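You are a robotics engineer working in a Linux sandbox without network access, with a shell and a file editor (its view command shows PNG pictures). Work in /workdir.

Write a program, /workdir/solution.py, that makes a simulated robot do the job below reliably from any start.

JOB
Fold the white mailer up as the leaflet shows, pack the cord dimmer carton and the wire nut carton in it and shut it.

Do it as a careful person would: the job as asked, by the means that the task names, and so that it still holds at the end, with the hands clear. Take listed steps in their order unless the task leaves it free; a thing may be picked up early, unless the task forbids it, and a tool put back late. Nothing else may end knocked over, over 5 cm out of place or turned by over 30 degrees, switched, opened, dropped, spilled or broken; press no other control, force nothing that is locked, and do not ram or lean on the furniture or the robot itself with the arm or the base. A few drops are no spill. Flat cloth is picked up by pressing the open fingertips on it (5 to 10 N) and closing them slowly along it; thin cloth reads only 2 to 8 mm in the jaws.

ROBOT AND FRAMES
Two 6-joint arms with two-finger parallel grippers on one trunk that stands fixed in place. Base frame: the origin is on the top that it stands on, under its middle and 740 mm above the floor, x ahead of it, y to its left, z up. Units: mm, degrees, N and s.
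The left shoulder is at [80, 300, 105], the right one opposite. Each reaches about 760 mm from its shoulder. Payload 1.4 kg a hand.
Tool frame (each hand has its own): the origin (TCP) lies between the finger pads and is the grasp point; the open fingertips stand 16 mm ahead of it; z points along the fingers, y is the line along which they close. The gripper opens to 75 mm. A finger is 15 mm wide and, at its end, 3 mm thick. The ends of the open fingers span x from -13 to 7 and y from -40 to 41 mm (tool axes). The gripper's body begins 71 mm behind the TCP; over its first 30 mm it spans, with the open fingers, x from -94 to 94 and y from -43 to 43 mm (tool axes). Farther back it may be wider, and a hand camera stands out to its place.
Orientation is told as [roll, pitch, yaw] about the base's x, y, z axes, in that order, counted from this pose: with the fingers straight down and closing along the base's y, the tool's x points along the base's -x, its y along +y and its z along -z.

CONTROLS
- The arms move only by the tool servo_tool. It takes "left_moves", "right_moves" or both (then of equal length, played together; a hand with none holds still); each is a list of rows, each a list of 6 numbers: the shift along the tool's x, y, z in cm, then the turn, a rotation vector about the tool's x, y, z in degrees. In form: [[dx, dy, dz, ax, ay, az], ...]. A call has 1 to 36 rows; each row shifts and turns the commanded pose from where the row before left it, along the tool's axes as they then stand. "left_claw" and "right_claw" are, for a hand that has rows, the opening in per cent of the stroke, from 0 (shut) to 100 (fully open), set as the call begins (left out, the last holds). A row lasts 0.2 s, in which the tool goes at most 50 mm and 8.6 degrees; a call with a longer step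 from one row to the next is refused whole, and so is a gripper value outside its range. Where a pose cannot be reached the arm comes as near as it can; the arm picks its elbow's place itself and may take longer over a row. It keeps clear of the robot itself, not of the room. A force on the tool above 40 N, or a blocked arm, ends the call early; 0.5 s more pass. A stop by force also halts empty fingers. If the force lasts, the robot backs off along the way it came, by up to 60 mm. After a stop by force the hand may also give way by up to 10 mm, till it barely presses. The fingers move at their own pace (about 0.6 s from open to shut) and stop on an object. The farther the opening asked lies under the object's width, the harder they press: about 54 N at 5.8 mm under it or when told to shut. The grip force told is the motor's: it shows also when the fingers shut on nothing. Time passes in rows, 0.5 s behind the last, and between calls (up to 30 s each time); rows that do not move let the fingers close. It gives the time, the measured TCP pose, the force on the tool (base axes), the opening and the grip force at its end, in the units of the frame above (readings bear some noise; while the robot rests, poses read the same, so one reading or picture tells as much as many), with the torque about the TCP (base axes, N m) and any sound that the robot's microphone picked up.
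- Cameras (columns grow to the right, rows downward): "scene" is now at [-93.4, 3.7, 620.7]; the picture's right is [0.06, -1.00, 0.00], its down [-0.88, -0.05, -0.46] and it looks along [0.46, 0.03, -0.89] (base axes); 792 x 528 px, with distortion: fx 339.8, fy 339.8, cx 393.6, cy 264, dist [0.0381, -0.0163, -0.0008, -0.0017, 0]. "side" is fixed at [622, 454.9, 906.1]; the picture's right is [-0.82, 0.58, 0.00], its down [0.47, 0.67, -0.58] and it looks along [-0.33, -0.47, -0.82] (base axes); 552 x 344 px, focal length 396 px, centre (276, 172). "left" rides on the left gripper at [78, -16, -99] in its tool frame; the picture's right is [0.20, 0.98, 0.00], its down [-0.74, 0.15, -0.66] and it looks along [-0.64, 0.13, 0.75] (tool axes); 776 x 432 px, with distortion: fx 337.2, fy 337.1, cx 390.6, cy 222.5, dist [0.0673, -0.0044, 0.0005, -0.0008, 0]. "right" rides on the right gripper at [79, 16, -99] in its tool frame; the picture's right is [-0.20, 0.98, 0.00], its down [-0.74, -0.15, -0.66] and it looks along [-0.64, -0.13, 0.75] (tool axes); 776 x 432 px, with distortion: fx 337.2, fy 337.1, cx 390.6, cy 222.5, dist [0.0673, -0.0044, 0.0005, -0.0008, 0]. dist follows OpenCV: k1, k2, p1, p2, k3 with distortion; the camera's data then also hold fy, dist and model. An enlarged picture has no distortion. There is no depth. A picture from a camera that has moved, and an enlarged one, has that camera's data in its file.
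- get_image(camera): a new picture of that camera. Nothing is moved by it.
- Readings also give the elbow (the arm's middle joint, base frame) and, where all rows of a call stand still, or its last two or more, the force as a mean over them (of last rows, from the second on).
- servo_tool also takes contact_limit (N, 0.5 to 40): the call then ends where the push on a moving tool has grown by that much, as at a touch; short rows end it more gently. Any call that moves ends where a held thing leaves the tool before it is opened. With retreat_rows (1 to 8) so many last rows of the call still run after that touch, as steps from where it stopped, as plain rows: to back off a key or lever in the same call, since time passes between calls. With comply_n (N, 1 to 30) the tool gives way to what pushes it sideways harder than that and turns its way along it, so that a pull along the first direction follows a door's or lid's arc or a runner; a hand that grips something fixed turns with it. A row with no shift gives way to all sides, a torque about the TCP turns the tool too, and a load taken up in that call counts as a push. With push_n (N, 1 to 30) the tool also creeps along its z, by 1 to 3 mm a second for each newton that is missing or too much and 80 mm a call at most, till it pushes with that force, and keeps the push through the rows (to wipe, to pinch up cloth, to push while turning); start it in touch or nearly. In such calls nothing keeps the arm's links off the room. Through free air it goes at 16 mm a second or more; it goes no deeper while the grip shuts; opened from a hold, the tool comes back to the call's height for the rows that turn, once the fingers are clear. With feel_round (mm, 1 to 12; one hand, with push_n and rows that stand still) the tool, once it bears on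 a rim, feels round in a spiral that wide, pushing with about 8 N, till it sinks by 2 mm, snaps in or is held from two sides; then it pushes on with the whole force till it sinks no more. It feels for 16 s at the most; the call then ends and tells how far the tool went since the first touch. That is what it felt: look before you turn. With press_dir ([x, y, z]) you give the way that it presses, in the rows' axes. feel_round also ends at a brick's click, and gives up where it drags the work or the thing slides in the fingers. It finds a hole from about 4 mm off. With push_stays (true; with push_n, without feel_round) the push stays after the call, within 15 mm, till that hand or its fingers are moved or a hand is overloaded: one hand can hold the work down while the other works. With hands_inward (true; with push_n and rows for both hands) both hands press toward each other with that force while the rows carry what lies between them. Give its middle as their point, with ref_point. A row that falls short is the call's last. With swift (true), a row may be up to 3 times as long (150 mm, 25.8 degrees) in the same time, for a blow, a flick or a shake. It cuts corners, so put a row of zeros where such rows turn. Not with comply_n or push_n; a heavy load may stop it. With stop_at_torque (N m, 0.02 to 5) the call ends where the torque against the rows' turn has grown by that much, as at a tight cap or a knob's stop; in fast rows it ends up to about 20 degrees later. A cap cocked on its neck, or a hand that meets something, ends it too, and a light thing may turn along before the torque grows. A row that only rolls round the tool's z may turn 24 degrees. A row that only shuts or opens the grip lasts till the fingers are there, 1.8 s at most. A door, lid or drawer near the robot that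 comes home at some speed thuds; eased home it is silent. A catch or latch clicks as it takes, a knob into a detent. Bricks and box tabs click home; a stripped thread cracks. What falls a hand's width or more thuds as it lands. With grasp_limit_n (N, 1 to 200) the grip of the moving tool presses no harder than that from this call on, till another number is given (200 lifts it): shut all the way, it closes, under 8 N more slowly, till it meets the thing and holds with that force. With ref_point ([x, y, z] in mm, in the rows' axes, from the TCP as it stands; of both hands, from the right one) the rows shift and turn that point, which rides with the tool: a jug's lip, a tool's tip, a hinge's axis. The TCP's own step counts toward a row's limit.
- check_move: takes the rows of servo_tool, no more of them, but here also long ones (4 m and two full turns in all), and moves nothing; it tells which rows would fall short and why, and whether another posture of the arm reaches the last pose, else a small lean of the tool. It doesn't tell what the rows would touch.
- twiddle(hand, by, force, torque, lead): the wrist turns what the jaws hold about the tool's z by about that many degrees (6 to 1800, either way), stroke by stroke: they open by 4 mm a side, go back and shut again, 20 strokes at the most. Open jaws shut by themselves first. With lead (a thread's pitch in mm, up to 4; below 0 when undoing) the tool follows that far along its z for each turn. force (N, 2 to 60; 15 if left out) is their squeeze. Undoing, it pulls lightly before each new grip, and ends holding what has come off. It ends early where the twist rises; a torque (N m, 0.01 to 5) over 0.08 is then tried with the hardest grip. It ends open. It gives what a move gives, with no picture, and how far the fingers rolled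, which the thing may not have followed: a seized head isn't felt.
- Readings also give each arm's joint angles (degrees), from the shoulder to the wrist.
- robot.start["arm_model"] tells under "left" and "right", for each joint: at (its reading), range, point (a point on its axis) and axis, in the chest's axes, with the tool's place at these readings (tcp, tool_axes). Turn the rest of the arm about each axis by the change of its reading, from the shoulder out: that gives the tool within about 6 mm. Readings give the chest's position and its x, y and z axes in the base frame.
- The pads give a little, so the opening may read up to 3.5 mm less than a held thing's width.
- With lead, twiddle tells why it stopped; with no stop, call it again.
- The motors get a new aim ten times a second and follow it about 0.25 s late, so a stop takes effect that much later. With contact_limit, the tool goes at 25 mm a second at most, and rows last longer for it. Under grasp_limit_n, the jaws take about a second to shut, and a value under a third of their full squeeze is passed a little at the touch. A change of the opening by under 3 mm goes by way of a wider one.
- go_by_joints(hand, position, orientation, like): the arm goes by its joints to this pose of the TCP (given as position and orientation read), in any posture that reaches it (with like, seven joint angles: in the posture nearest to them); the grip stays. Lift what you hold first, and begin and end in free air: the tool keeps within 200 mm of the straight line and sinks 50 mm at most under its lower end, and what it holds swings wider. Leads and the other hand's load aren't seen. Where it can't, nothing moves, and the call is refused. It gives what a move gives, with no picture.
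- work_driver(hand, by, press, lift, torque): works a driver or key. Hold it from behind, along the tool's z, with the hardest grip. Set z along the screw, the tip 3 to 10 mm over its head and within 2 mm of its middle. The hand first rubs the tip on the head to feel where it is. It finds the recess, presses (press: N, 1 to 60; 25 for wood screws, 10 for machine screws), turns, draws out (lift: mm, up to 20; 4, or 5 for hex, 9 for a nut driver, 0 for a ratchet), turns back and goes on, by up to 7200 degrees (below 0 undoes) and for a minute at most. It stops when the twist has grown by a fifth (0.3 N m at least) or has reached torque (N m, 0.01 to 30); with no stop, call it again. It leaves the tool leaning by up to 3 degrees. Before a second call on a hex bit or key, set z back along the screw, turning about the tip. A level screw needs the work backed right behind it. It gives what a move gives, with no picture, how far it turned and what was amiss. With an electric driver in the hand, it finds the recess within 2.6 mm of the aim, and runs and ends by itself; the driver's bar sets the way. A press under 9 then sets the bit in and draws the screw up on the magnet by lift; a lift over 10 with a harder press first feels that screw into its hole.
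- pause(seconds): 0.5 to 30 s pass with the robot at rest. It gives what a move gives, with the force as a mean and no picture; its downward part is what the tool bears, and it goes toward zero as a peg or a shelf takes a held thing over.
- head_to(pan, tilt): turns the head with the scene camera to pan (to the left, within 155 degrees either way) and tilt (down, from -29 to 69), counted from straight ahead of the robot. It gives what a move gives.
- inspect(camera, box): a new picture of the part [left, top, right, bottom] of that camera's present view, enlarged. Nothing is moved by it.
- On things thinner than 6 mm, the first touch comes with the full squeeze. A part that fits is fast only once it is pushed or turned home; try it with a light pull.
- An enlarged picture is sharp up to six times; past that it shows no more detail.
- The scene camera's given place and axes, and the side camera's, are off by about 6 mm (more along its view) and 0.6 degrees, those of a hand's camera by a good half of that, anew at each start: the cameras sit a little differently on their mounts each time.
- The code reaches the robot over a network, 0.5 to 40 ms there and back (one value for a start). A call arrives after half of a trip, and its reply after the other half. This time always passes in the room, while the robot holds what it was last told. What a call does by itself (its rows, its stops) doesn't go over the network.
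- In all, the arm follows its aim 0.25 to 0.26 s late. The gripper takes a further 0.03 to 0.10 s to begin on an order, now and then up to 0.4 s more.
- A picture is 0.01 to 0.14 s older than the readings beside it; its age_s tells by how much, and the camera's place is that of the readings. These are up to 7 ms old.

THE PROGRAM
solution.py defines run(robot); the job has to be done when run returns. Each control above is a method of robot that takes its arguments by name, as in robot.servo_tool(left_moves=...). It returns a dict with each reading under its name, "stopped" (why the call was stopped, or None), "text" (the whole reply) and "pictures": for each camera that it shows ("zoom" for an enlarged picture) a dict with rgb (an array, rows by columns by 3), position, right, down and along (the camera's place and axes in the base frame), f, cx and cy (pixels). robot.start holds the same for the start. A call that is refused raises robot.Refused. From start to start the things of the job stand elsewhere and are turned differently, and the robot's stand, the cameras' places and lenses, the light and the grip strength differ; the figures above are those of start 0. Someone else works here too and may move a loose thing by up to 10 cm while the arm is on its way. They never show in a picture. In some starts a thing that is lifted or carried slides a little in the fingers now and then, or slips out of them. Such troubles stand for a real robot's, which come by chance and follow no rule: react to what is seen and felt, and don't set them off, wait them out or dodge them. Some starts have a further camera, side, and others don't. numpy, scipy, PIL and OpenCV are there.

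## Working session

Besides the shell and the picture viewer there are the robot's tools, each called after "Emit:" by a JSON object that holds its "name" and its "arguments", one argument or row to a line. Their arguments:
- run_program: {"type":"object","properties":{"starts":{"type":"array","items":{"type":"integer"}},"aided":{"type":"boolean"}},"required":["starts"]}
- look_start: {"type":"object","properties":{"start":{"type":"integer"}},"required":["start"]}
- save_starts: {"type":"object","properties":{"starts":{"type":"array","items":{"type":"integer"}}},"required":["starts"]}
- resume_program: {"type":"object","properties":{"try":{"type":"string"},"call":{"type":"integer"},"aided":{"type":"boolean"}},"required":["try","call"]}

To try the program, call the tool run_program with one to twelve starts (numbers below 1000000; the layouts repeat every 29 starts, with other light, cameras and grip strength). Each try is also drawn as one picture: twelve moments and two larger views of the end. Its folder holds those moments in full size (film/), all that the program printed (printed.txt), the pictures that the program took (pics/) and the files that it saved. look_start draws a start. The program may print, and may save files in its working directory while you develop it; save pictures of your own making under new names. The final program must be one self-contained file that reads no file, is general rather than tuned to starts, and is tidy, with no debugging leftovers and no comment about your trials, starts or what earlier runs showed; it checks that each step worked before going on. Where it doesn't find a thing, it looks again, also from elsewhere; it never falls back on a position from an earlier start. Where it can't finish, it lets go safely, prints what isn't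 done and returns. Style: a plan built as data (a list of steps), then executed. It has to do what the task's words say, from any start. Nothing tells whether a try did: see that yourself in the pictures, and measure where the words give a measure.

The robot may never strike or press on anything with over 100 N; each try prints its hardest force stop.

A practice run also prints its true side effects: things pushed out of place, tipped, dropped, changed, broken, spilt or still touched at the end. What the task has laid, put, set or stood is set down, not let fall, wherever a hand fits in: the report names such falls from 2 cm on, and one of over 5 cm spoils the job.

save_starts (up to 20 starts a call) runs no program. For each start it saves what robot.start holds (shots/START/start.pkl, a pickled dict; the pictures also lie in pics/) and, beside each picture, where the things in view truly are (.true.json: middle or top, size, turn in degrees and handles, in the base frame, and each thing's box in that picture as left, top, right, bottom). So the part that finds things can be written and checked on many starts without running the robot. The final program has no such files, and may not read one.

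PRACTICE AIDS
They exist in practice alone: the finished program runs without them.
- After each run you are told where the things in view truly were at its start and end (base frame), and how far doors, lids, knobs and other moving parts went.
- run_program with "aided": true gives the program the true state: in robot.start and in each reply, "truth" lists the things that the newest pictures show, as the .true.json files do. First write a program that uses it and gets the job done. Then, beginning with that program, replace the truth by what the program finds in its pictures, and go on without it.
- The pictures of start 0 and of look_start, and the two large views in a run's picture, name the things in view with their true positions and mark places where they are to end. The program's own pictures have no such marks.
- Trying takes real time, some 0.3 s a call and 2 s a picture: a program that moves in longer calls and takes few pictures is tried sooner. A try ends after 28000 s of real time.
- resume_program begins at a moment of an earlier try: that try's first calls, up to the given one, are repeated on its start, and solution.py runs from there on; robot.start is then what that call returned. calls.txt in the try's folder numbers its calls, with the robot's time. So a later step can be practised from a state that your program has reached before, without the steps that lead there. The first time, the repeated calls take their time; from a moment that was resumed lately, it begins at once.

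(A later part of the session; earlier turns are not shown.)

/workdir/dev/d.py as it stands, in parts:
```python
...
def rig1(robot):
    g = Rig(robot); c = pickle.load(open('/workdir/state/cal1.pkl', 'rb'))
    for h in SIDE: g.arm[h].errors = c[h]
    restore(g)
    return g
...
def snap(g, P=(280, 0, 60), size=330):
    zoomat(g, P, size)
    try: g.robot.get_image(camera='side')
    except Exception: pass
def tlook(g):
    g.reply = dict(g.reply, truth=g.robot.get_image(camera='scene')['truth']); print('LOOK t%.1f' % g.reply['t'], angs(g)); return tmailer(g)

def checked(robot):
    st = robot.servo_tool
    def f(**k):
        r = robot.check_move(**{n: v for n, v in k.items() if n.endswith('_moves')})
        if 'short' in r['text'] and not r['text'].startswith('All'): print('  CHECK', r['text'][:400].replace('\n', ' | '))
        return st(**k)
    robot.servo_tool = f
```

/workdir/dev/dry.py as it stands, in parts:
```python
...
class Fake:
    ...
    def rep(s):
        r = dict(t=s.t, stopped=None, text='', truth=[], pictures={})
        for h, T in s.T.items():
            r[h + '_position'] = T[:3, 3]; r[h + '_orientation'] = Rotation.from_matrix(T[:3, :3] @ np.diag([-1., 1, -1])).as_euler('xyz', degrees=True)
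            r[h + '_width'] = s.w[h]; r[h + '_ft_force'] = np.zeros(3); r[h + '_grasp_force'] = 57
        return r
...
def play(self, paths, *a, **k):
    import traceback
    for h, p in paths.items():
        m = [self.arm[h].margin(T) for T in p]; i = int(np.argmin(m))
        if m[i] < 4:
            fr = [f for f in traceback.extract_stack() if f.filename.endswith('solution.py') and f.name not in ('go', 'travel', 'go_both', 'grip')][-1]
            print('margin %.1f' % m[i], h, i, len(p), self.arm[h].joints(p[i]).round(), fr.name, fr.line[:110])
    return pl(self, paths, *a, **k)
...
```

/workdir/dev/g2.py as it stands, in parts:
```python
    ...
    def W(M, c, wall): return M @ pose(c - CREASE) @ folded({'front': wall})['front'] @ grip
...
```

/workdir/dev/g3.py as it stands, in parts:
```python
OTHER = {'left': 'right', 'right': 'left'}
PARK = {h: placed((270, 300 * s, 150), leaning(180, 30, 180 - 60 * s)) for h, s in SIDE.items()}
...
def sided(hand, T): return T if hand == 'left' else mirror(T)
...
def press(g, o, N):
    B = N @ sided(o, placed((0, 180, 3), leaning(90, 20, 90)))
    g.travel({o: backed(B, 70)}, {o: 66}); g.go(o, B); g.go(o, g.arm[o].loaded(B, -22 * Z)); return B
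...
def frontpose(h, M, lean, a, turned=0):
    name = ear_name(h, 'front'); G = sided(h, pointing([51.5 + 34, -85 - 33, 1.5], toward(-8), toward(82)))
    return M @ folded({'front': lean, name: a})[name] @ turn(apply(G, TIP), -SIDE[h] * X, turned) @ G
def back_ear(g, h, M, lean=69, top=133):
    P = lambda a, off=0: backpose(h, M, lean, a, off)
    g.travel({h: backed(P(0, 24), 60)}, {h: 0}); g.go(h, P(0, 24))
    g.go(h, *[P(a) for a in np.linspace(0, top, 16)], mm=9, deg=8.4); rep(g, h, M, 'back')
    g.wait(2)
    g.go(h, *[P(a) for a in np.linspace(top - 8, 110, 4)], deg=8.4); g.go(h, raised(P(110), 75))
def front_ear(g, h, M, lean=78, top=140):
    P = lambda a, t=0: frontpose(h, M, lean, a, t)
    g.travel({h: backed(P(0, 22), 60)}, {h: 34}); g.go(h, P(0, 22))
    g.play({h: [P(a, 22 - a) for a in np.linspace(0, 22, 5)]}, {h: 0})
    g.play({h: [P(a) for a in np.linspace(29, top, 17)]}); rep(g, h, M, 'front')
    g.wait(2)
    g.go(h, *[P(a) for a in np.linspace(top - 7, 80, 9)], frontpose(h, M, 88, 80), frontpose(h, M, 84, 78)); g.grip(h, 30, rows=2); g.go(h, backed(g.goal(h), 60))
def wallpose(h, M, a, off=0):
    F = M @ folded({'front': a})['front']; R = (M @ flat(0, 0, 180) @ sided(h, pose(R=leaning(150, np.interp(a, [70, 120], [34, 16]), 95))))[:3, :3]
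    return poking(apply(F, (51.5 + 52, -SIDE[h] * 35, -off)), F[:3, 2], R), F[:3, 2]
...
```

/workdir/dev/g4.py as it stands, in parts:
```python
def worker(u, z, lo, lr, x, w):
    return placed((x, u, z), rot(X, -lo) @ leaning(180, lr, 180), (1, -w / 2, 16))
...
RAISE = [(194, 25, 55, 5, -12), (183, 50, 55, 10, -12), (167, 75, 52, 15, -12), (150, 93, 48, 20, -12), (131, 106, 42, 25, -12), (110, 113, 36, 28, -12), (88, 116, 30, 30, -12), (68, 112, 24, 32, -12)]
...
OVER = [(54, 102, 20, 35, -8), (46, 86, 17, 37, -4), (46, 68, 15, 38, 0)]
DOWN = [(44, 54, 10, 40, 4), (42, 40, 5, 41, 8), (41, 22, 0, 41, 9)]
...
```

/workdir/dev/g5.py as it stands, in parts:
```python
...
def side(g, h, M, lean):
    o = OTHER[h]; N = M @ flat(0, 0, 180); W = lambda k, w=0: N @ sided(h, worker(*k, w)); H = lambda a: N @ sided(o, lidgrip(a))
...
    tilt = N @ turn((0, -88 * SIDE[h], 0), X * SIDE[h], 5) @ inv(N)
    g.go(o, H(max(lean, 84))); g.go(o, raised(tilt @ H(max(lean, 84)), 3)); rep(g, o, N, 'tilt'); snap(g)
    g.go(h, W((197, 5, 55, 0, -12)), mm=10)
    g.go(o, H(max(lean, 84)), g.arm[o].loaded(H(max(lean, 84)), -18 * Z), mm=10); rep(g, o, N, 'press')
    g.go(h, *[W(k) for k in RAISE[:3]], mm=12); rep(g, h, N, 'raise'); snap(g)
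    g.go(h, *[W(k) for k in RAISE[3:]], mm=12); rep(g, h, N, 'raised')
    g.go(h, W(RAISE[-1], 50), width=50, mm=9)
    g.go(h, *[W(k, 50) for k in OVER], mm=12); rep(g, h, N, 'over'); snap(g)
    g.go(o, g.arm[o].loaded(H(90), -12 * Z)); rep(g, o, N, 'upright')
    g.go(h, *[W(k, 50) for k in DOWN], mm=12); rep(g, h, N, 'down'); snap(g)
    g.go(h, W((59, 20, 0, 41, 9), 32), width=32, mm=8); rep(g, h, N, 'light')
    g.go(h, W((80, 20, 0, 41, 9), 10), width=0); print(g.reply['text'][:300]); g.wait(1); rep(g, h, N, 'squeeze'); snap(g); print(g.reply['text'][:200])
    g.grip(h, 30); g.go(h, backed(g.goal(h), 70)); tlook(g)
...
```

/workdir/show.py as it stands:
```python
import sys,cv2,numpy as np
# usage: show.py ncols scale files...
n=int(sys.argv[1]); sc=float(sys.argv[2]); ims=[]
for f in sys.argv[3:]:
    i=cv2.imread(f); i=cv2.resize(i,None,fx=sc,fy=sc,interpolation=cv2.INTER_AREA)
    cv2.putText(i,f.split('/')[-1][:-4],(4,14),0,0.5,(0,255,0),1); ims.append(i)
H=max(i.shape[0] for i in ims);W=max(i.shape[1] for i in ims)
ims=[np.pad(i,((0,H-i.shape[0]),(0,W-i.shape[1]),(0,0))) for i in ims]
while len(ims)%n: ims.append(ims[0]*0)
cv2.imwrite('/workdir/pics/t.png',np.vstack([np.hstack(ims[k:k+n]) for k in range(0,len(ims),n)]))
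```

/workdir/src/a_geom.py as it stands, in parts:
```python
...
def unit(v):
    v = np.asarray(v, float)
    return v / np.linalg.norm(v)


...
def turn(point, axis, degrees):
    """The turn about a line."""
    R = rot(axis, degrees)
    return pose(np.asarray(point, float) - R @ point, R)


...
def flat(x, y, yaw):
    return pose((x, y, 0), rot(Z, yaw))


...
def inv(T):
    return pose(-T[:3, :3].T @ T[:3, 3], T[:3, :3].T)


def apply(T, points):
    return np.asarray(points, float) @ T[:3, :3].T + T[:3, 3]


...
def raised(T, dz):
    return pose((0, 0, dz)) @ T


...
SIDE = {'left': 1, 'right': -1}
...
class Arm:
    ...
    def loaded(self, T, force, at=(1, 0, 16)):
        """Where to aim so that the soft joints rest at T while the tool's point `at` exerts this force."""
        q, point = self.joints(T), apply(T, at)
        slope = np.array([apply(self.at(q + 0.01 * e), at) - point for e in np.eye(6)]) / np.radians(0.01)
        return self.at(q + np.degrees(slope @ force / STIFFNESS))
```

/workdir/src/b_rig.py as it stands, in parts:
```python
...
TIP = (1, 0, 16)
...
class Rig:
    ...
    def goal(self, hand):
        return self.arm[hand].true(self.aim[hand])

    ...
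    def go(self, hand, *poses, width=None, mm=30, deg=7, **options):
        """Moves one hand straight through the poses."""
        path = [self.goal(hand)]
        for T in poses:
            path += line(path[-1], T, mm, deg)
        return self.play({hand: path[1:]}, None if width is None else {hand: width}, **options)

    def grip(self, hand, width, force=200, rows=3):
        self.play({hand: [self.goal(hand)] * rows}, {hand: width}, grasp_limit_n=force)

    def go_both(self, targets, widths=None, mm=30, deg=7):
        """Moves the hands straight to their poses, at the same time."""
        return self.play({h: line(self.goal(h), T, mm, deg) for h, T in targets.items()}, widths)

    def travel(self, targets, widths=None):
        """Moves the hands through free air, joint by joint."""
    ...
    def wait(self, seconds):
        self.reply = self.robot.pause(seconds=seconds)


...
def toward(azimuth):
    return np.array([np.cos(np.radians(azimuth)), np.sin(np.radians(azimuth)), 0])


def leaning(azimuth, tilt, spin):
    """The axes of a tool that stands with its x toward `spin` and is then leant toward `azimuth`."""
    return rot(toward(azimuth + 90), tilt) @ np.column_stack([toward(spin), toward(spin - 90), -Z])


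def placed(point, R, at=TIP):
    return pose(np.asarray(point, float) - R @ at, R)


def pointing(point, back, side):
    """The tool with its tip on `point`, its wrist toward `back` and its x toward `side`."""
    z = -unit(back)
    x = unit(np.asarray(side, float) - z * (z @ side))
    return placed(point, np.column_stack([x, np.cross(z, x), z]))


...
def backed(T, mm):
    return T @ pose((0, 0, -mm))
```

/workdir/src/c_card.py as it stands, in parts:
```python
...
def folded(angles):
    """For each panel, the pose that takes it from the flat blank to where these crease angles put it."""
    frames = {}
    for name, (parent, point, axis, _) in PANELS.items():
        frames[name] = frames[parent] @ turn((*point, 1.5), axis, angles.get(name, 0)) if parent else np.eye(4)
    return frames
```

```bash
cd /workdir
python3 - <<'EOF'
import re
s=open('dev/g5.py').read()
s=s.replace("g.go(o, g.arm[o].loaded(H(90), -12 * Z))","g.go(o, g.arm[o].loaded(H(91), -12 * Z - 2.5 * N[:3, 0]))")
s=s[:s.index('def run')]+'''def front_ear(g, h, M, lean=86, top=150):
    P = lambda a, t=0: frontpose(h, M, lean, a, t)
    g.travel({h: backed(P(-8, 26), 60)}, {h: 34}); g.go(h, P(-8, 26))
    g.play({h: [P(a, 18 - a) for a in np.linspace(-8, 18, 5)]}, {h: 0})
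    g.play({h: [P(a) for a in np.linspace(25, top, 17)]}); rep(g, h, M, 'front')
    g.wait(8); rep(g, h, M, 'held')
    g.go(h, *[P(a) for a in np.linspace(top - 7, 92, 8)], frontpose(h, M, 91, 90)); rep(g, h, M, 'open'); g.grip(h, 30, rows=2); g.go(h, backed(g.goal(h), 60)); tlook(g)
def set_front(g, h, M, lean=70):
    P = lambda a, off=0: wallpose(h, M, a, off)[0]
    g.travel({h: raised(P(lean, 18), 50)}, {h: 0}); g.go(h, P(lean, 18), P(lean), *[P(a) for a in np.linspace(lean + 10, 140, 8)]); rep(g, h, M, 'wall')
    for F, a in ((12, 146), (20, 150), (24, 154)):
        T, n = wallpose(h, M, a); g.go(h, g.arm[h].loaded(T, F * unit(n - 0.5 * Z))); g.wait(2); rep(g, h, M, F)
    g.wait(8); rep(g, h, M, 'held')
    g.go(h, *[P(a) for a in np.linspace(142, 85, 7)], P(85, 12), raised(P(85, 12), 50)); tlook(g)
def run(robot):
    g = rig1(robot); checked(robot); M = tlook(g); N = M @ flat(0, 0, 180)
    for h in SIDE:
        o = OTHER[h]; g.travel({h: PARK[h]}); B = press(g, o, N)
        if h == 'left': set_front(g, h, M)
        back_ear(g, h, M); front_ear(g, h, M)
        g.go(o, B, backed(B, 70))
    g.travel(PARK); M = tlook(g)
    side(g, 'left', M, 67.5); g.travel(PARK); M = tlook(g)
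'''
open('dev/g5.py','w').write(s)
EOF
./mk.sh src/a_geom.py src/b_rig.py src/c_card.py dev/d.py dev/g1.py dev/g3.py dev/g4.py dev/g5.py && python3 dev/dry.py 042_start1 2>&1 | cut -c1-200 | head -8
```

```text
dry ok 62 calls 148 s
```

Emit:
{"name": "resume_program", "arguments": {
  "try": "042_start1",
  "call": 97,
  "aided": true
}}

```text
start 1: the program crashed; ended at 246 s after 95 calls; force stops 0; side effects: none; picture: runs/053_start1/film.png
truly, at the start (base frame, mm): white mailer middle [296.0, 7.0, 2.0], turned 95.0 degrees; cord dimmer carton middle [250.0, 429.0, 9.0], turned 46.0 degrees; white mailer inside top [292.0, 7.0, 3.0], turned 95.0 degrees; wire nut carton middle [250.0, -322.0, 9.0], turned -56.0 degrees; white mailer left inner wall middle [314.0, -181.0, 2.0], turned to -0.0 degrees (shut 90.0, open 0.0); white mailer left wall top middle [311.0, -147.0, 2.0], turned to -0.0 degrees (shut 90.0, open 0.0); yellow t-shirt middle [50.0, 578.0, 35.0], its own corners (two of the hem, then the upper outer ends) [[77.0, 536.0, 1.0], [40.0, 576.0, 1.0], [77.0, 691.0, 1.0], [86.0, 608.0, 1.0]], the middle of its top edge [71.0, 610.0, 58.0], 16% lying open; white mailer left front ear middle [388.0, -92.0, 2.0], turned to -0.0 degrees (shut 90.0, open 0.0); white mailer left outer wall middle [308.0, -112.0, 2.0], turned to -0.0 degrees (shut 90.0, open 0.0); white mailer left back ear middle [225.0, -108.0, 2.0], turned to 0.0 degrees (shut 90.0, open 0.0); white mailer right inner wall middle [278.0, 195.0, 2.0], turned to -0.0 degrees (shut 90.0, open 0.0); white mailer front wall middle [378.0, 15.0, 2.0], turned to 0.0 degrees (shut 90.0, open 0.0); white mailer left lid wing middle [142.0, -108.0, 2.0], turned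 to 0.0 degrees (shut 90.0, open 0.0); white mailer right wall top middle [281.0, 161.0, 2.0], turned to -0.0 degrees (shut 90.0, open 0.0); white mailer back wall middle [213.0, -1.0, 2.0], turned to -0.0 degrees (shut 90.0, open 0.0); white mailer right outer wall middle [285.0, 127.0, 2.0], turned to -0.0 degrees (shut 90.0, open 0.0)
truly, at the end (base frame, mm): white mailer middle [280.0, -3.0, 2.0], turned -87.0 degrees; cord dimmer carton middle [250.0, 429.0, 9.0], turned 46.0 degrees; white mailer inside top [284.0, -3.0, 3.0], turned -87.0 degrees; wire nut carton middle [250.0, -322.0, 9.0], turned -56.0 degrees; white mailer right inner wall middle [290.0, -192.0, 3.0], turned to 0.3 degrees (shut 90.0, open 0.0); white mailer left inner wall middle [270.0, 185.0, 2.0], turned to 0.7 degrees (shut 90.0, open 0.0); white mailer right wall top middle [288.0, -158.0, 2.0], turned to -0.0 degrees (shut 90.0, open 0.0); white mailer left wall top middle [272.0, 151.0, 2.0], turned to -0.7 degrees (shut 90.0, open 0.0); white mailer left lid wing middle [379.0, 102.0, 102.0], turned to -1.3 degrees (shut 90.0, open 0.0); white mailer right outer wall middle [286.0, -123.0, 2.0], turned to 0.5 degrees (shut 90.0, open 0.0); white mailer right lid wing middle [389.0, -98.0, 102.0], turned to 0.2 degrees (shut 90.0, open 0.0); white mailer left outer wall middle [274.0, 116.0, 2.0], turned to -0.1 degrees (shut 90.0, open 0.0); white mailer right front ear middle [256.0, -91.0, 31.0], turned to 87.4 degrees (shut 90.0, open 0.0); white mailer left back ear middle [322.0, 93.0, 38.0], turned to 66.4 degrees (shut 90.0, open 0.0); white mailer right back ear middle [330.0, -89.0, 38.0], turned to 81.1 degrees (shut 90.0, open 0.0); white mailer left front ear middle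 [248.0, 80.0, 31.0], turned to 88.9 degrees (shut 90.0, open 0.0)
truly, parts that move: white mailer left inner wall turns from 90 (shut) to 0 (open) degrees: -0 at the start, -0 to 0.8 on the way, 0.7 at the end; white mailer left wall top turns from 90 (shut) to 0 (open) degrees: -0 at the start, -0.7 to 0.3 on the way, -0.7 at the end; white mailer left front ear turns from 90 (shut) to 0 (open) degrees: -0 at the start, -65 to 150.2 on the way, 88.9 at the end; white mailer left outer wall turns from 90 (shut) to 0 (open) degrees: -0 at the start, -0.1 to 0.9 on the way, -0.1 at the end; white mailer left back ear turns from 90 (shut) to 0 (open) degrees: 0 at the start, 0 to 143.7 on the way, 66.4 at the end; white mailer right inner wall turns from 90 (shut) to 0 (open) degrees: -0 at the start, -0 to 1.6 on the way, 0.3 at the end; white mailer front wall turns from 90 (shut) to 0 (open) degrees: 0 at the start, 0 to 158.7 on the way, 91.2 at the end; white mailer left lid wing turns from 90 (shut) to 0 (open) degrees: 0 at the start, -1.5 to 1.3 on the way, -1.3 at the end
=-34.2 bawa=61.7
LOOK t192.7 M ([279.0, -4.0, 2.0], -88.0, 0) lebaea=66.3 lefrea=89.0 rifrea=-34.2 frwa=92.4
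back t210.9 r [-34.5  60.7  28. ] lag [ 0.3  3.4 -0.8] [ 0.8 -0.  -0.3] F [ 0.9 -0.1 -0.8] w 0.0 43.8  M ([279.0, -4.0, 2.0], -88.0, 0) ribaea=151.1 bawa=69.3 lebaea=66.3 rifrea=-34.2 frwa=92.4 lefrea=89.0
front t227.0 r [42.8 53.3 36.6] lag [ 5.4 -3.1  0.1] [-0.6 -1.7 -1.4] F [ 1.5 -1.4  0.1] w 1.9 56.9  M ([274.0, -3.0, 3.0], -89.0, 1) rifrea=147.5 frwa=88.5 ribaea=84.2 lebaea=66.3 bawa=66.4 lefrea=88.9
held t235.5 r [42.5 53.5 36.4] lag [ 5.1 -2.9 -0.1] [-0.5 -1.6 -1.4] F [ 0.8 -0.3  0. ] w 1.9 57.3  M ([274.0, -3.0, 3.0], -89.0, 1) rifrea=147.5 frwa=88.4 ribaea=84.2 lebaea=66.3 bawa=66.4 lefrea=88.9
open t239.4 r [15.3 87.9 35.1] lag [-2.6  2.9  0.2] [0.7 0.8 0.7] F [ 3.3  2.7 -0.1] w 1.9 57.1  M ([280.0, -3.0, 2.0], -87.0, 1) rifrea=88.5 ribaea=81.6 frwa=91.2 lebaea=66.3 lefrea=88.9 bawa=63.5
LOOK t241.7 M ([280.0, -3.0, 2.0], -87.0, 0) ribaea=81.1 rifrea=87.4 lebaea=66.4 lefrea=88.9 frwa=91.2
LOOK t245.6 M ([280.0, -3.0, 2.0], -87.0, 0) rifrea=87.4 lebaea=66.4 ribaea=81.1 lefrea=88.9
  TEXT []
Traceback (most recent call last):
  File "solution.py", line 602, in run
    side(g, 'left', M, 67.5); g.travel(PARK); M = tlook(g)
    ~~~~^^^^^^^^^^^^^^^^^^^^
  File "solution.py", line 565, in side
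    g.travel({o: backed(H(lean), 73), h: W((250, 60, 55, 0, -12))}, {o: 44, h: 0}); g.go_both({o: H(lean), h: W((240, 6, 55, 0, -12))}); g.grip(o, 0); rep(g, o, N, 'grip')
    ~~~~~~~~^^^^^^^^^^^^^^^^^^^^^^^^^^^^^^^^^^^^^^^^^^^^^^^^^^^^^^^^^^^^^^^^^^^^^^
  File "solution.py", line 232, in travel
    return self.play(paths, widths)
           ~~~~~~~~~^^^^^^^^^^^^^^^
  File "solution.py", line 382, in _p2
    r = _play2(self, *a, **k); _log.append((dict(self.aim), {n: v for n, v in self.reply.items() if n not in ('pictures', 'text', 'truth')})); pickle.dump(_log, open('log.pkl', 'wb')); _aims[key(self.reply)] = dict(self.aim); pickle.dump(_aims, open('aims.pkl', 'wb')); return r
  File "solution.py", line 357, in _p
    try: r = _play(self, *a, **k)
             ~~~~~^^^^^^^^^^^^^^^
  File "solution.py", line 183, in play
    raise Trouble('a pose is out of the %s arm\'s reach' % hand)
<run_path>.Trouble: a pose is out of the right arm's reach
```

```bash
cd /workdir && head -16 runs/053_start1/printed.txt | cut -c1-260; grep -n "get_image" runs/053_start1/calls.txt | tail -7; python3 show.py 3 0.5 runs/053_start1/film/0[3-8]*
```

```text
restored /workdir/runs/042_start1/aims.pkl 119.4
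LOOK t119.4 M ([287.0, -3.0, 2.0], -90.0, 0) frwa=69.9 bawa=69.2
wall t130.5 l [ 18.4 -35.5  36.2] lag [ 6.6 -1.   1. ] [-0.1 -1.8  0.1] F [3.4 1.1 2.4] w 0.0 40.5  M ([287.0, -3.0, 2.0], -90.0, 0) frwa=134.7 bawa=69.2
12 t133.7 l [ 12.8 -35.8  30.1] lag [10.  -2.   2.4] [-0.1 -2.4  0.2] F [ 4.4 -0.7  8.8] w 0.0 40.0  M ([287.0, -3.0, 2.0], -90.0, 0) frwa=143.5 lefrea=-14.4 rifrea=-14.4 bawa=69.2
20 t137.0 l [ 10.2 -35.9  26.2] lag [ 9.6 -1.6  4.7] [ 0.1 -2.3  0.3] F [ 6.5  0.5 12.6] w 0.0 40.8  M ([287.0, -3.0, 2.0], -90.0, 0) frwa=148.8 lefrea=-27.8 rifrea=-27.8 bawa=69.2
24 t140.4 l [  8.2 -36.1  21.9] lag [ 6.6 -0.6  6. ] [ 0.2 -1.4  0.4] F [ 5.5  1.1 15.5] w 0.0 40.8  M ([287.0, -3.0, 2.0], -90.0, 0) frwa=153.8 lefrea=-46.2 bawa=69.2 rifrea=-46.2
held t148.9 l [  6.4 -35.7  19.3] lag [ 4.8 -0.2  3.5] [ 0.2 -1.2  0.4] F [3.4 1.8 7.3] w 0.0 40.8  M ([287.0, -3.0, 2.0], -90.0, 0) frwa=158.7 lefrea=-65.0 bawa=69.2 rifrea=-65.0
LOOK t151.4 M ([287.0, -3.0, 2.0], -90.0, 0) frwa=94.4 rifrea=-34.2 lefrea=-34.2 bawa=69.2
back t162.1 l [-34.4 -60.5  27.9] lag [ 0.5 -3.2 -0.9] [-0.5  0.   0.4] F [ 0.7 -1.3  0.5] w 0.0 40.5  M ([287.0, -3.0, 2.0], -90.0, 0) lebaea=143.7 bawa=70.9 lefrea=-34.2 frwa=94.4 rifrea=-34.2
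front t178.4 l [ 41.8 -50.2  36.7] lag [4.4 6.2 0.1] [ 1.5 -0.8  1.4] F [0.4 2.5 1.8] w 1.9 57.6  M ([279.0, -4.0, 3.0], -88.0, 1) lefrea=150.2 frwa=87.6 riouwa=-3.4 lebaea=80.1 rifrea=-34.2 bawa=67.3
held t186.9 l [ 41.8 -50.3  36.7] lag [4.4 6.2 0.2] [ 1.5 -0.8  1.3] F [-0.2  1.9  3.2] w 1.9 57.2  M ([279.0, -4.0, 3.0], -88.0, 1) lefrea=150.2 frwa=87.7 riouwa=-3.3 lebaea=80.1 rifrea=-34.2 bawa=67.3
open t190.7 l [ 19.9 -84.6  34.6] lag [ 2.   0.4 -0.3] [-0.  -0.2  0.4] F [ 2.5  0.1 -1.6] w 1.9 57.2  M ([279.0, -4.0, 3.0], -88.0, 0) lefrea=91.5 lebaea=75.8 frwa=92.3 rifrea=-34.2 bawa=61.7
LOOK t192.7 M ([279.0, -4.0, 2.0], -88.0, 0) lebaea=66.3 lefrea=89.0 rifrea=-34.2 frwa=92.4
back t210.9 r [-34.5  60.7  28. ] lag [ 0.3  3.4 -0.8] [ 0.8 -0.  -0.3] F [ 0.9 -0.1 -0.8] w 0.0 43.8  M ([279.0, -4.0, 2.0], -88.0, 0) ribaea=151.1 bawa=69.3 lebaea=66.3 rifrea=-34.2 frwa=92.4 lefrea=89.0
front t227.0 r [42.8 53.3 36.6] lag [ 5.4 -3.1  0.1] [-0.6 -1.7 -1.4] F [ 1.5 -1.4  0.1] w 1.9 56.9  M ([274.0, -3.0, 3.0], -89.0, 1) rifrea=147.5 frwa=88.5 ribaea=84.2 lebaea=66.3 bawa=66.4 lefrea=88.9
held t235.5 r [42.5 53.5 36.4] lag [ 5.1 -2.9 -0.1] [-0.5 -1.6 -1.4] F [ 0.8 -0.3  0. ] w 1.9 57.3  M ([274.0, -3.0, 3.0], -89.0, 1) rifrea=147.5 frwa=88.4 ribaea=84.2 lebaea=66.3 bawa=66.4 lefrea=88.9
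70:70 94.6 s get_image
75:75 98.0 s get_image
98:98 119.4 s get_image
123:123 151.4 s get_image
150:150 192.7 s get_image
187:187 241.7 s get_image
192:192 245.6 s get_image
```

View /workdir/pics/t.png

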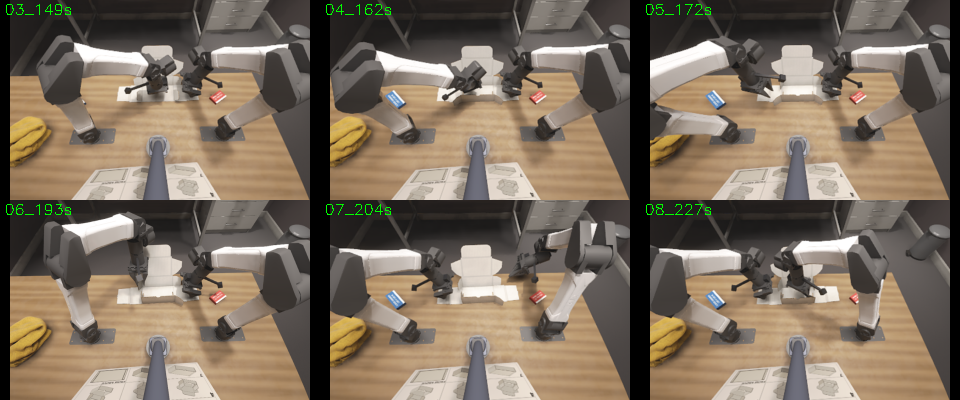

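```bash
cd /workdir && cat > dev/x.py <<'EOF'
def lidgrip(lean):
    return flat(0, 0, 180) @ folded({'back': lean})['back'] @ pointing([-114.5 - 42, -66, 1.5], toward(250), toward(340))
def side(g, h, M, lean):
    o = OTHER[h]; N = M @ flat(0, 0, 180); W = lambda k, w=0: N @ sided(h, worker(*k, w)); H = lambda a: N @ sided(o, lidgrip(a))
    near = turn(apply(backed(H(lean), 68), TIP), Z, -12 * SIDE[o]) @ backed(H(lean), 68)
    g.travel({o: near, h: W((250, 60, 55, 0, -12))}, {o: 50, h: 0}); g.go_both({o: H(lean), h: W((240, 6, 55, 0, -12))}); g.grip(o, 0); rep(g, o, N, 'grip')
    tilt = N @ turn((0, -88 * SIDE[h], 0), X * SIDE[h], 5) @ inv(N)
    g.go(o, H(max(lean, 84))); g.go(o, raised(tilt @ H(max(lean, 84)), 3)); rep(g, o, N, 'tilt')
    g.go(h, W((197, 5, 55, 0, -12)), mm=10)
    g.go(o, H(max(lean, 84)), g.arm[o].loaded(H(max(lean, 84)), -18 * Z), mm=10); rep(g, o, N, 'press')
    g.go(h, *[W(k) for k in RAISE], mm=12); rep(g, h, N, 'raised')
    g.go(h, W(RAISE[-1], 50), width=50, mm=9)
    g.go(h, *[W(k, 50) for k in OVER], mm=12); rep(g, h, N, 'over')
    g.go(o, g.arm[o].loaded(H(91), -12 * Z - 2.5 * N[:3, 0])); rep(g, o, N, 'upright')
    g.go(h, *[W(k, 50) for k in DOWN], mm=12); rep(g, h, N, 'down')
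    g.go(h, W((59, 20, 0, 41, 9), 32), width=32, mm=8); rep(g, h, N, 'light')
    g.go(h, W((80, 20, 0, 41, 9), 10), width=0); g.wait(1); rep(g, h, N, 'squeeze'); snap(g)
    g.grip(h, 30); g.go(h, backed(g.goal(h), 70)); tlook(g)
    g.go(o, H(88)); g.grip(o, 44); g.go(o, backed(H(88), 73))
DRYM = (280, -3, 183)
def run(robot):
    g = rig1(robot); checked(robot); M = tlook(g)
    side(g, 'right', M, 63.5); g.travel(PARK); M = tlook(g)
EOF
./mk.sh src/a_geom.py src/b_rig.py src/c_card.py dev/d.py dev/g1.py dev/g3.py dev/g4.py dev/g5.py dev/x.py && python3 dev/dry.py 053_start1 2>&1 | cut -c1-200 | head -8
```

```text
margin -17.9 left 13 14 [   2.   40.   74.  106.   22. -105.] side g.travel({o: near, h: W((250, 60, 55, 0, -12))}, {o: 50, h: 0}); g.go_both({o: H(lean), h: W((240, 6, 55, 0, -
  TEXT []
Traceback (most recent call last):
  File "/workdir/dev/dry.py", line 41, in <module>
    f = Fake(); S['run'](f); print('dry ok', f.n, 'calls', round(f.t - last['t']), 's')
                ~~~~~~~~^^^
  File "/workdir/solution.py", line 625, in run
    side(g, 'right', M, 63.5); g.travel(PARK); M = tlook(g)
```

```bash
cd /workdir && sed -i 's/Z, -12 \* SIDE\[o\])/Z, 10 * SIDE[o])/' dev/x.py && ./mk.sh src/a_geom.py src/b_rig.py src/c_card.py dev/d.py dev/g1.py dev/g3.py dev/g4.py dev/g5.py dev/x.py && python3 dev/dry.py 053_start1 2>&1 | cut -c1-200 | head -8
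```

```text
dry ok 20 calls 31 s
```

Emit:
{"name": "resume_program", "arguments": {
  "try": "053_start1",
  "call": 192,
  "aided": true
}}

```text
start 1: the program ran to its end; ended at 279 s after 47 calls; force stops 0; side effects: none; picture: runs/054_start1/film.png
truly, at the start (base frame, mm): white mailer middle [296.0, 7.0, 2.0], turned 95.0 degrees; cord dimmer carton middle [250.0, 429.0, 9.0], turned 46.0 degrees; white mailer inside top [292.0, 7.0, 3.0], turned 95.0 degrees; wire nut carton middle [250.0, -322.0, 9.0], turned -56.0 degrees; white mailer left inner wall middle [314.0, -181.0, 2.0], turned to -0.0 degrees (shut 90.0, open 0.0); white mailer left wall top middle [311.0, -147.0, 2.0], turned to -0.0 degrees (shut 90.0, open 0.0); yellow t-shirt middle [50.0, 578.0, 35.0], its own corners (two of the hem, then the upper outer ends) [[77.0, 536.0, 1.0], [40.0, 576.0, 1.0], [77.0, 691.0, 1.0], [86.0, 608.0, 1.0]], the middle of its top edge [71.0, 610.0, 58.0], 16% lying open; white mailer left front ear middle [388.0, -92.0, 2.0], turned to -0.0 degrees (shut 90.0, open 0.0); white mailer left outer wall middle [308.0, -112.0, 2.0], turned to -0.0 degrees (shut 90.0, open 0.0); white mailer left back ear middle [225.0, -108.0, 2.0], turned to 0.0 degrees (shut 90.0, open 0.0); white mailer right inner wall middle [278.0, 195.0, 2.0], turned to -0.0 degrees (shut 90.0, open 0.0); white mailer front wall middle [378.0, 15.0, 2.0], turned to 0.0 degrees (shut 90.0, open 0.0); white mailer left lid wing middle [142.0, -108.0, 2.0], turned to 0.0 degrees (shut 90.0, open 0.0); white mailer right wall top middle [281.0, 161.0, 2.0], turned to -0.0 degrees (shut 90.0, open 0.0); white mailer back wall middle [213.0, -1.0, 2.0],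 turned to -0.0 degrees (shut 90.0, open 0.0); white mailer right outer wall middle [285.0, 127.0, 2.0], turned to -0.0 degrees (shut 90.0, open 0.0)
truly, at the end (base frame, mm): white mailer middle [279.0, -3.0, 2.0], turned -87.0 degrees; cord dimmer carton middle [250.0, 429.0, 9.0], turned 46.0 degrees; white mailer inside top [283.0, -3.0, 3.0], turned -87.0 degrees; wire nut carton middle [250.0, -322.0, 9.0], turned -56.0 degrees; white mailer left inner wall middle [270.0, 186.0, 3.0], turned to 0.7 degrees (shut 90.0, open 0.0); white mailer right wall top middle [284.0, -130.0, 54.0], turned to 52.7 degrees (shut 90.0, open 0.0); white mailer left wall top middle [272.0, 152.0, 2.0], turned to 0.2 degrees (shut 90.0, open 0.0); white mailer left lid wing middle [345.0, 100.0, 113.0], turned to 0.4 degrees (shut 90.0, open 0.0); white mailer right inner wall middle [283.0, -100.0, 66.0], turned to 60.4 degrees (shut 90.0, open 0.0); white mailer right lid wing middle [354.0, -100.0, 113.0], turned to 0.2 degrees (shut 90.0, open 0.0); white mailer right outer wall middle [284.0, -111.0, 26.0], turned to 51.0 degrees (shut 90.0, open 0.0); white mailer left outer wall middle [273.0, 117.0, 2.0], turned to 0.5 degrees (shut 90.0, open 0.0); white mailer right front ear middle [254.0, -90.0, 31.0], turned to 87.4 degrees (shut 90.0, open 0.0); white mailer left back ear middle [311.0, 92.0, 35.0], turned to 66.4 degrees (shut 90.0, open 0.0); white mailer right back ear middle [317.0, -89.0, 35.0], turned to 83.8 degrees (shut 90.0, open 0.0); white mailer left front ear middle [247.0, 81.0, 31.0], turned to 88.9 degrees (shut 90.0, open 0.0)
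truly, parts that move: white mailer left inner wall turns from 90 (shut) to 0 (open) degrees: -0 at the start, -0 to 0.8 on the way, 0.7 at the end; white mailer left wall top turns from 90 (shut) to 0 (open) degrees: -0 at the start, -0.7 to 0.3 on the way, 0.2 at the end; white mailer left front ear turns from 90 (shut) to 0 (open) degrees: -0 at the start, -65 to 150.2 on the way, 88.9 at the end; white mailer left outer wall turns from 90 (shut) to 0 (open) degrees: -0 at the start, -0.1 to 3.4 on the way, 0.5 at the end; white mailer left back ear turns from 90 (shut) to 0 (open) degrees: 0 at the start, 0 to 143.7 on the way, 66.4 at the end; white mailer right inner wall turns from 90 (shut) to 0 (open) degrees: -0 at the start, -0 to 111.1 on the way, 60.4 at the end; white mailer front wall turns from 90 (shut) to 0 (open) degrees: 0 at the start, 0 to 158.7 on the way, 91.1 at the end; white mailer left lid wing turns from 90 (shut) to 0 (open) degrees: 0 at the start, -1.5 to 1.3 on the way, 0.4 at the end
restored /workdir/runs/053_start1/aims.pkl 245.6
LOOK t245.6 M ([280.0, -3.0, 2.0], -87.0, 0) rifrea=87.4 lebaea=66.4 ribaea=81.1 lefrea=88.9
grip t251.6 l [98.4 64.6 95.2] lag [ 0.  -1.4 -0.2] [-0.2  0.1  0.1] F [ 0.7 -0.5  0.6] w 2.2 56.3  M ([280.0, -4.0, 2.0], -87.0, 0) lebaea=66.4 bawa=64.2 lefrea=88.9 rifrea=87.4
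tilt t253.4 l [ 63.3  75.1 107.6] lag [ 0.8 -0.2 -2.8] [0.4 0.1 0.4] F [-0.2  0.4 -0.2] w 2.2 56.8  M ([280.0, -1.0, 9.0], -86.0, 4) lebaea=66.4 bawa=82.5 lefrea=88.9 leouwa=3.4 frwa=91.2
press t256.9 l [ 64.2  68.8 100.4] lag [  7.3 -18.1  31.2] [-8.2 -4.6 -4.2] F [ 1.3  3.3 14.8] w 2.2 57.5  M ([280.0, 0.0, 2.0], -86.0, 0) riinwa=4.0 riwato=4.4 li=4.0 lebaea=66.4 riouwa=7.5 bawa=80.5 lefrea=88.9 rifrea=87.4 ribaea=81.1
raised t261.4 r [-11.7 -71.4 111.2] lag [ 0.3 -3.4 -0.8] [-0.8 -0.2 -0.3] F [-1.  -2.3  0.9] w 0.0 43.8  M ([279.0, 0.0, 2.0], -87.0, 0) riinwa=9.7 riwato=11.5 li=4.3 lebaea=66.4 riouwa=90.4 rifrea=90.0 ribaea=90.1 bawa=80.0 lefrea=88.9
over t264.3 r [ -0.4 -66.6  63.3] lag [-0.4  3.5  1.8] [ 1.  -0.   0.4] F [-1.1 -0.4  2.6] w 49.7 0.6  M ([279.0, 0.0, 2.0], -87.0, 0) riwato=65.7 riinwa=24.4 riouwa=90.3 rifrea=89.9 ribaea=89.9 li=4.4 lebaea=66.4 frwa=91.2 bawa=80.0
upright t265.0 l [ 48.8  68.1 102.3] lag [ 14.5 -10.9  22.1] [-4.8 -6.1 -2.2] F [ 0.2  3.4 13.8] w 2.2 57.8  M ([279.0, -1.0, 2.0], -86.0, 0) riwato=67.6 riinwa=22.0 riouwa=90.3 rifrea=89.8 ribaea=89.8 lebaea=66.4 frwa=91.2 bawa=89.7
down t266.7 r [ 11.6 -62.8  23.8] lag [2.6 3.2 1.8] [ 0.7 -0.7 -0.1] F [0.7 1.6 2.2] w 49.9 0.8  M ([279.0, -1.0, 2.0], -86.0, 0) riinwa=38.8 riouwa=89.1 riwato=98.2 ribaea=89.4 rifrea=89.4 bawa=90.3 frwa=91.2 lebaea=66.4
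light t267.7 r [ 12.3 -72.5  21.3] lag [3.3 2.5 1.3] [ 0.5 -0.6 -0.4] F [-0.5  0.3  2.1] w 32.4 0.9  M ([279.0, -1.0, 2.0], -86.0, 0) riinwa=54.0 riouwa=90.4 ribaea=90.0 riwato=99.0 rifrea=90.0 lebaea=66.4 bawa=90.4 frwa=91.2
squeeze t270.4 r [ 11.7 -83.7  21.4] lag [2.7 1.3 1.4] [-0.  -0.8 -0. ] F [-0.3  0.4  2.3] w 8.4 56.7  M ([279.0, -1.0, 2.0], -86.0, 0) riinwa=111.0 riouwa=90.0 ribaea=89.5 rifrea=89.5 riwato=69.1 lebaea=66.4 bawa=90.7 frwa=91.1
LOOK t272.9 M ([277.0, -1.0, 2.0], -87.0, 0) riwato=53.4 riinwa=60.5 rifrea=88.5 riouwa=73.1 lebaea=66.4 ribaea=88.6 frwa=91.1 bawa=91.5
LOOK t279.1 M ([279.0, -3.0, 2.0], -87.0, 0) riwato=52.7 riinwa=60.4 riouwa=51.0 rifrea=87.4 lebaea=66.4 ribaea=83.8 lefrea=88.9
```

```bash
cd /workdir && tail -22 runs/054_start1/calls.txt | head -12; cat > dev/y.py <<'EOF'
def run(robot):
    g = rig1(robot); checked(robot); M = flat(280, -3, 183); h = 'right'
    o = OTHER[h]; N = M @ flat(0, 0, 180); W = lambda k, w=0: N @ sided(h, worker(*k, w)); H = lambda a: N @ sided(o, lidgrip(a))
    g.go(h, W((68, 24, 0, 41, 9), 23), width=23, mm=8); rep(g, h, N, 'w23')
    g.go(h, W((75, 24, 0, 41, 9), 16), width=16, mm=8); rep(g, h, N, 'w16')
    g.go(h, W((80, 24, 0, 41, 9), 10), width=0, grasp_limit_n=15); g.wait(1); rep(g, h, N, 'squeeze'); print(g.reply['text'][-300:])
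    g.go(h, W((80, 12, 0, 41, 9), 10), mm=4); rep(g, h, N, 'slid');  snap(g)
    g.grip(h, 30); g.go(h, backed(g.goal(h), 70)); tlook(g)
    g.go(o, H(88)); g.grip(o, 44); g.go(o, backed(H(88), 73)); g.travel(PARK); tlook(g); snap(g)
EOF
./mk.sh src/a_geom.py src/b_rig.py src/c_card.py dev/d.py dev/g1.py dev/g3.py dev/g4.py dev/g5.py dev/x.py dev/y.py
```

```text
218 266.8 s check_move
219 267.7 s servo_tool
220 267.7 s check_move
221 268.9 s servo_tool
222 270.4 s pause
223 270.4 s get_image
224 270.4 s inspect
225 270.5 s get_image
226 270.5 s check_move
227 271.8 s servo_tool
228 271.8 s check_move
229 272.9 s servo_tool
```

Emit:
{"name": "resume_program", "arguments": {
  "try": "054_start1",
  "call": 219,
  "aided": true
}}

```text
start 1: the program ran to its end; ended at 282 s after 28 calls; force stops 0; side effects: none; picture: runs/055_start1/film.png
truly, at the start (base frame, mm): white mailer middle [296.0, 7.0, 2.0], turned 95.0 degrees; cord dimmer carton middle [250.0, 429.0, 9.0], turned 46.0 degrees; white mailer inside top [292.0, 7.0, 3.0], turned 95.0 degrees; wire nut carton middle [250.0, -322.0, 9.0], turned -56.0 degrees; white mailer left inner wall middle [314.0, -181.0, 2.0], turned to -0.0 degrees (shut 90.0, open 0.0); white mailer left wall top middle [311.0, -147.0, 2.0], turned to -0.0 degrees (shut 90.0, open 0.0); yellow t-shirt middle [50.0, 578.0, 35.0], its own corners (two of the hem, then the upper outer ends) [[77.0, 536.0, 1.0], [40.0, 576.0, 1.0], [77.0, 691.0, 1.0], [86.0, 608.0, 1.0]], the middle of its top edge [71.0, 610.0, 58.0], 16% lying open; white mailer left front ear middle [388.0, -92.0, 2.0], turned to -0.0 degrees (shut 90.0, open 0.0); white mailer left outer wall middle [308.0, -112.0, 2.0],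 turned to -0.0 degrees (shut 90.0, open 0.0); white mailer left back ear middle [225.0, -108.0, 2.0], turned to 0.0 degrees (shut 90.0, open 0.0); white mailer right inner wall middle [278.0, 195.0, 2.0], turned to -0.0 degrees (shut 90.0, open 0.0); white mailer front wall middle [378.0, 15.0, 2.0], turned to 0.0 degrees (shut 90.0, open 0.0); white mailer left lid wing middle [142.0, -108.0, 2.0], turned to 0.0 degrees (shut 90.0, open 0.0); white mailer right wall top middle [281.0, 161.0, 2.0], turned to -0.0 degrees (shut 90.0, open 0.0); white mailer back wall middle [213.0, -1.0, 2.0], turned to -0.0 degrees (shut 90.0, open 0.0); white mailer right outer wall middle [285.0, 127.0, 2.0], turned to -0.0 degrees (shut 90.0, open 0.0)
truly, at the end (base frame, mm): white mailer middle [285.0, -11.0, 2.0], turned -86.0 degrees; cord dimmer carton middle [250.0, 429.0, 9.0], turned 46.0 degrees; white mailer inside top [288.0, -11.0, 3.0], turned -86.0 degrees; wire nut carton middle [250.0, -322.0, 9.0], turned -56.0 degrees; white mailer left inner wall middle [272.0, 177.0, 2.0], turned to 0.7 degrees (shut 90.0, open 0.0); white mailer right lid wing middle [358.0, -107.0, 113.0], turned to 0.2 degrees (shut 90.0, open 0.0); white mailer left lid wing middle [345.0, 93.0, 113.0], turned to 0.6 degrees (shut 90.0, open 0.0); white mailer left wall top middle [275.0, 143.0, 2.0], turned to 0.2 degrees (shut 90.0, open 0.0); white mailer right wall top middle [290.0, -96.0, 65.0], turned to 77.0 degrees (shut 90.0, open 0.0); white mailer right outer wall middle [290.0, -100.0, 33.0], turned to 89.7 degrees (shut 90.0, open 0.0); white mailer right front ear middle [261.0, -98.0, 31.0], turned to 89.5 degrees (shut 90.0, open 0.0); white mailer right inner wall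 middle [290.0, -93.0, 35.0], turned to 102.1 degrees (shut 90.0, open 0.0); white mailer left outer wall middle [277.0, 108.0, 2.0], turned to 0.0 degrees (shut 90.0, open 0.0); white mailer right back ear middle [323.0, -94.0, 34.0], turned to 89.5 degrees (shut 90.0, open 0.0); white mailer left back ear middle [314.0, 85.0, 34.0], turned to 66.4 degrees (shut 90.0, open 0.0); white mailer left front ear middle [251.0, 72.0, 31.0], turned to 88.8 degrees (shut 90.0, open 0.0)
truly, parts that move: white mailer left inner wall turns from 90 (shut) to 0 (open) degrees: -0 at the start, -0 to 0.7 on the way, 0.7 at the end; white mailer left wall top turns from 90 (shut) to 0 (open) degrees: -0 at the start, -0.7 to 0.2 on the way, 0.2 at the end; white mailer left front ear turns from 90 (shut) to 0 (open) degrees: -0 at the start, -0 to 88.9 on the way, 88.8 at the end; white mailer left outer wall turns from 90 (shut) to 0 (open) degrees: -0 at the start, -0.1 to 3.4 on the way, 0 at the end; white mailer left back ear turns from 90 (shut) to 0 (open) degrees: 0 at the start, 0 to 66.4 on the way, 66.4 at the end; white mailer right inner wall turns from 90 (shut) to 0 (open) degrees: -0 at the start, -0 to 109.6 on the way, 102.1 at the end; white mailer front wall turns from 90 (shut) to 0 (open) degrees: 0 at the start, 0 to 91.2 on the way, 90.6 at the end; white mailer left lid wing turns from 90 (shut) to 0 (open) degrees: 0 at the start, -1.3 to 0.7 on the way, 0.6 at the end
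restored /workdir/runs/054_start1/aims.pkl 267.7
w23 t268.9 r [ 10.4 -76.6  22.7] lag [ 1.4  2.9 -1.3] [ 0.8 -0.2 -0.3] F [ 0.7  1.4 -1.4] w 24.0 8.5  M ([278.0, -1.0, 2.0], -87.0, 1) riinwa=66.1 riouwa=89.1 ribaea=89.4 riwato=95.7 rifrea=89.4 lebaea=66.4 bawa=91.2 frwa=91.2
  TEXT stopped in row 1 (right hand): the held thing left the tool; the commanded pose is now the measured one
w16 t269.9 r [ 11.  -81.6  24.1] lag [0. 0. 0.] [0. 0. 0.] F [-1.1 -0.4  0.3] w 18.2 6.0 stopped in row 1 (right hand): the held thing left the tool; the commanded pose is now the measured one M ([279.0, -1.0, 2.0], -87.0, 0) riinwa=98.3 riouwa=89.1 ribaea=89.4 riwato=72.0 rifrea=89.4 lebaea=66.4 bawa=90.3 frwa=91.2
squeeze t272.1 r [  9.8 -84.2  24.2] lag [0.8 0.8 0.2] [ 0.1 -0.1  0. ] F [ 0.6 -0.1  0.1] w 8.6 34.3  M ([277.0, -1.0, 2.0], -87.0, 0) riinwa=109.6 riouwa=90.0 ribaea=89.5 riwato=70.4 rifrea=89.5 lebaea=66.4 bawa=90.1 frwa=91.2

right_moment: [-0.1, 0.01, 0.0]
right_width: 8.6
right_grasp_force: 34.3
right_joint angles: [56.8, -7.5, 0.0, 135.8, 20.8, 122.1, 47.7]
right_elbow: [52.0, -312.1, 367.1]
chest position: [-0.1, 0.2, 105.0]
chest axes: [[1.0, 0.0, 0.0], [0.0, 1.0, 0.0], [0.0, 0.0, 1.0]]
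head pan, tilt: [-1.2, 61.6]
slid t273.2 r [ 13.7 -84.2  20.7] lag [4.7 0.8 8.7] [-0.2 -1.9 -0.1] F [-7.8 -2.2 20.4] w 8.6 35.0  M ([281.0, 0.0, 2.0], -86.0, 0) riinwa=108.6 riouwa=90.0 ribaea=89.5 riwato=71.5 rifrea=89.5 lebaea=66.4 bawa=90.5 frwa=91.2
LOOK t275.8 M ([281.0, -1.0, 2.0], -86.0, 0) rifrea=89.5 riwato=76.3 riinwa=102.9 riouwa=89.7 lebaea=66.4 ribaea=89.5 frwa=91.2 bawa=90.5
LOOK t281.9 M ([285.0, -11.0, 2.0], -86.0, 0) riwato=77.0 riouwa=89.7 rifrea=89.5 riinwa=102.1 ribaea=89.5 lebaea=66.4 lefrea=88.8
```

```bash
cd /workdir && tail -3 runs/055_start1/calls.txt; cat > dev/y.py <<'EOF'
def home(g, h, M):
    N = M @ flat(0, 0, 180); P = lambda z: N @ sided(h, placed((0, 83.5, z), leaning(180, 18, 90), (1.5, 0, 16)))
    g.travel({h: P(95)}, {h: 0}); g.go(h, P(69))
    for F in (8, 16, 24):
        g.go(h, g.arm[h].loaded(P(66), -F * Z)); rep(g, h, N, F)
    g.go(h, P(66), P(100))
DRYM = (285, -11, 184)
def run(robot):
    g = rig1(robot); checked(robot); M = tlook(g); home(g, 'right', M); g.travel(PARK); tlook(g); snap(g, (285, 0, 40), 200)
EOF
./mk.sh src/a_geom.py src/b_rig.py src/c_card.py dev/d.py dev/g1.py dev/g3.py dev/g4.py dev/g5.py dev/x.py dev/y.py;  python3 dev/dry.py 055_start1 2>&1 | cut -c1-200 | head -8
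```

```text
245 281.9 s get_image
246 281.9 s inspect
247 281.9 s get_image
dry ok 7 calls 8 s
```

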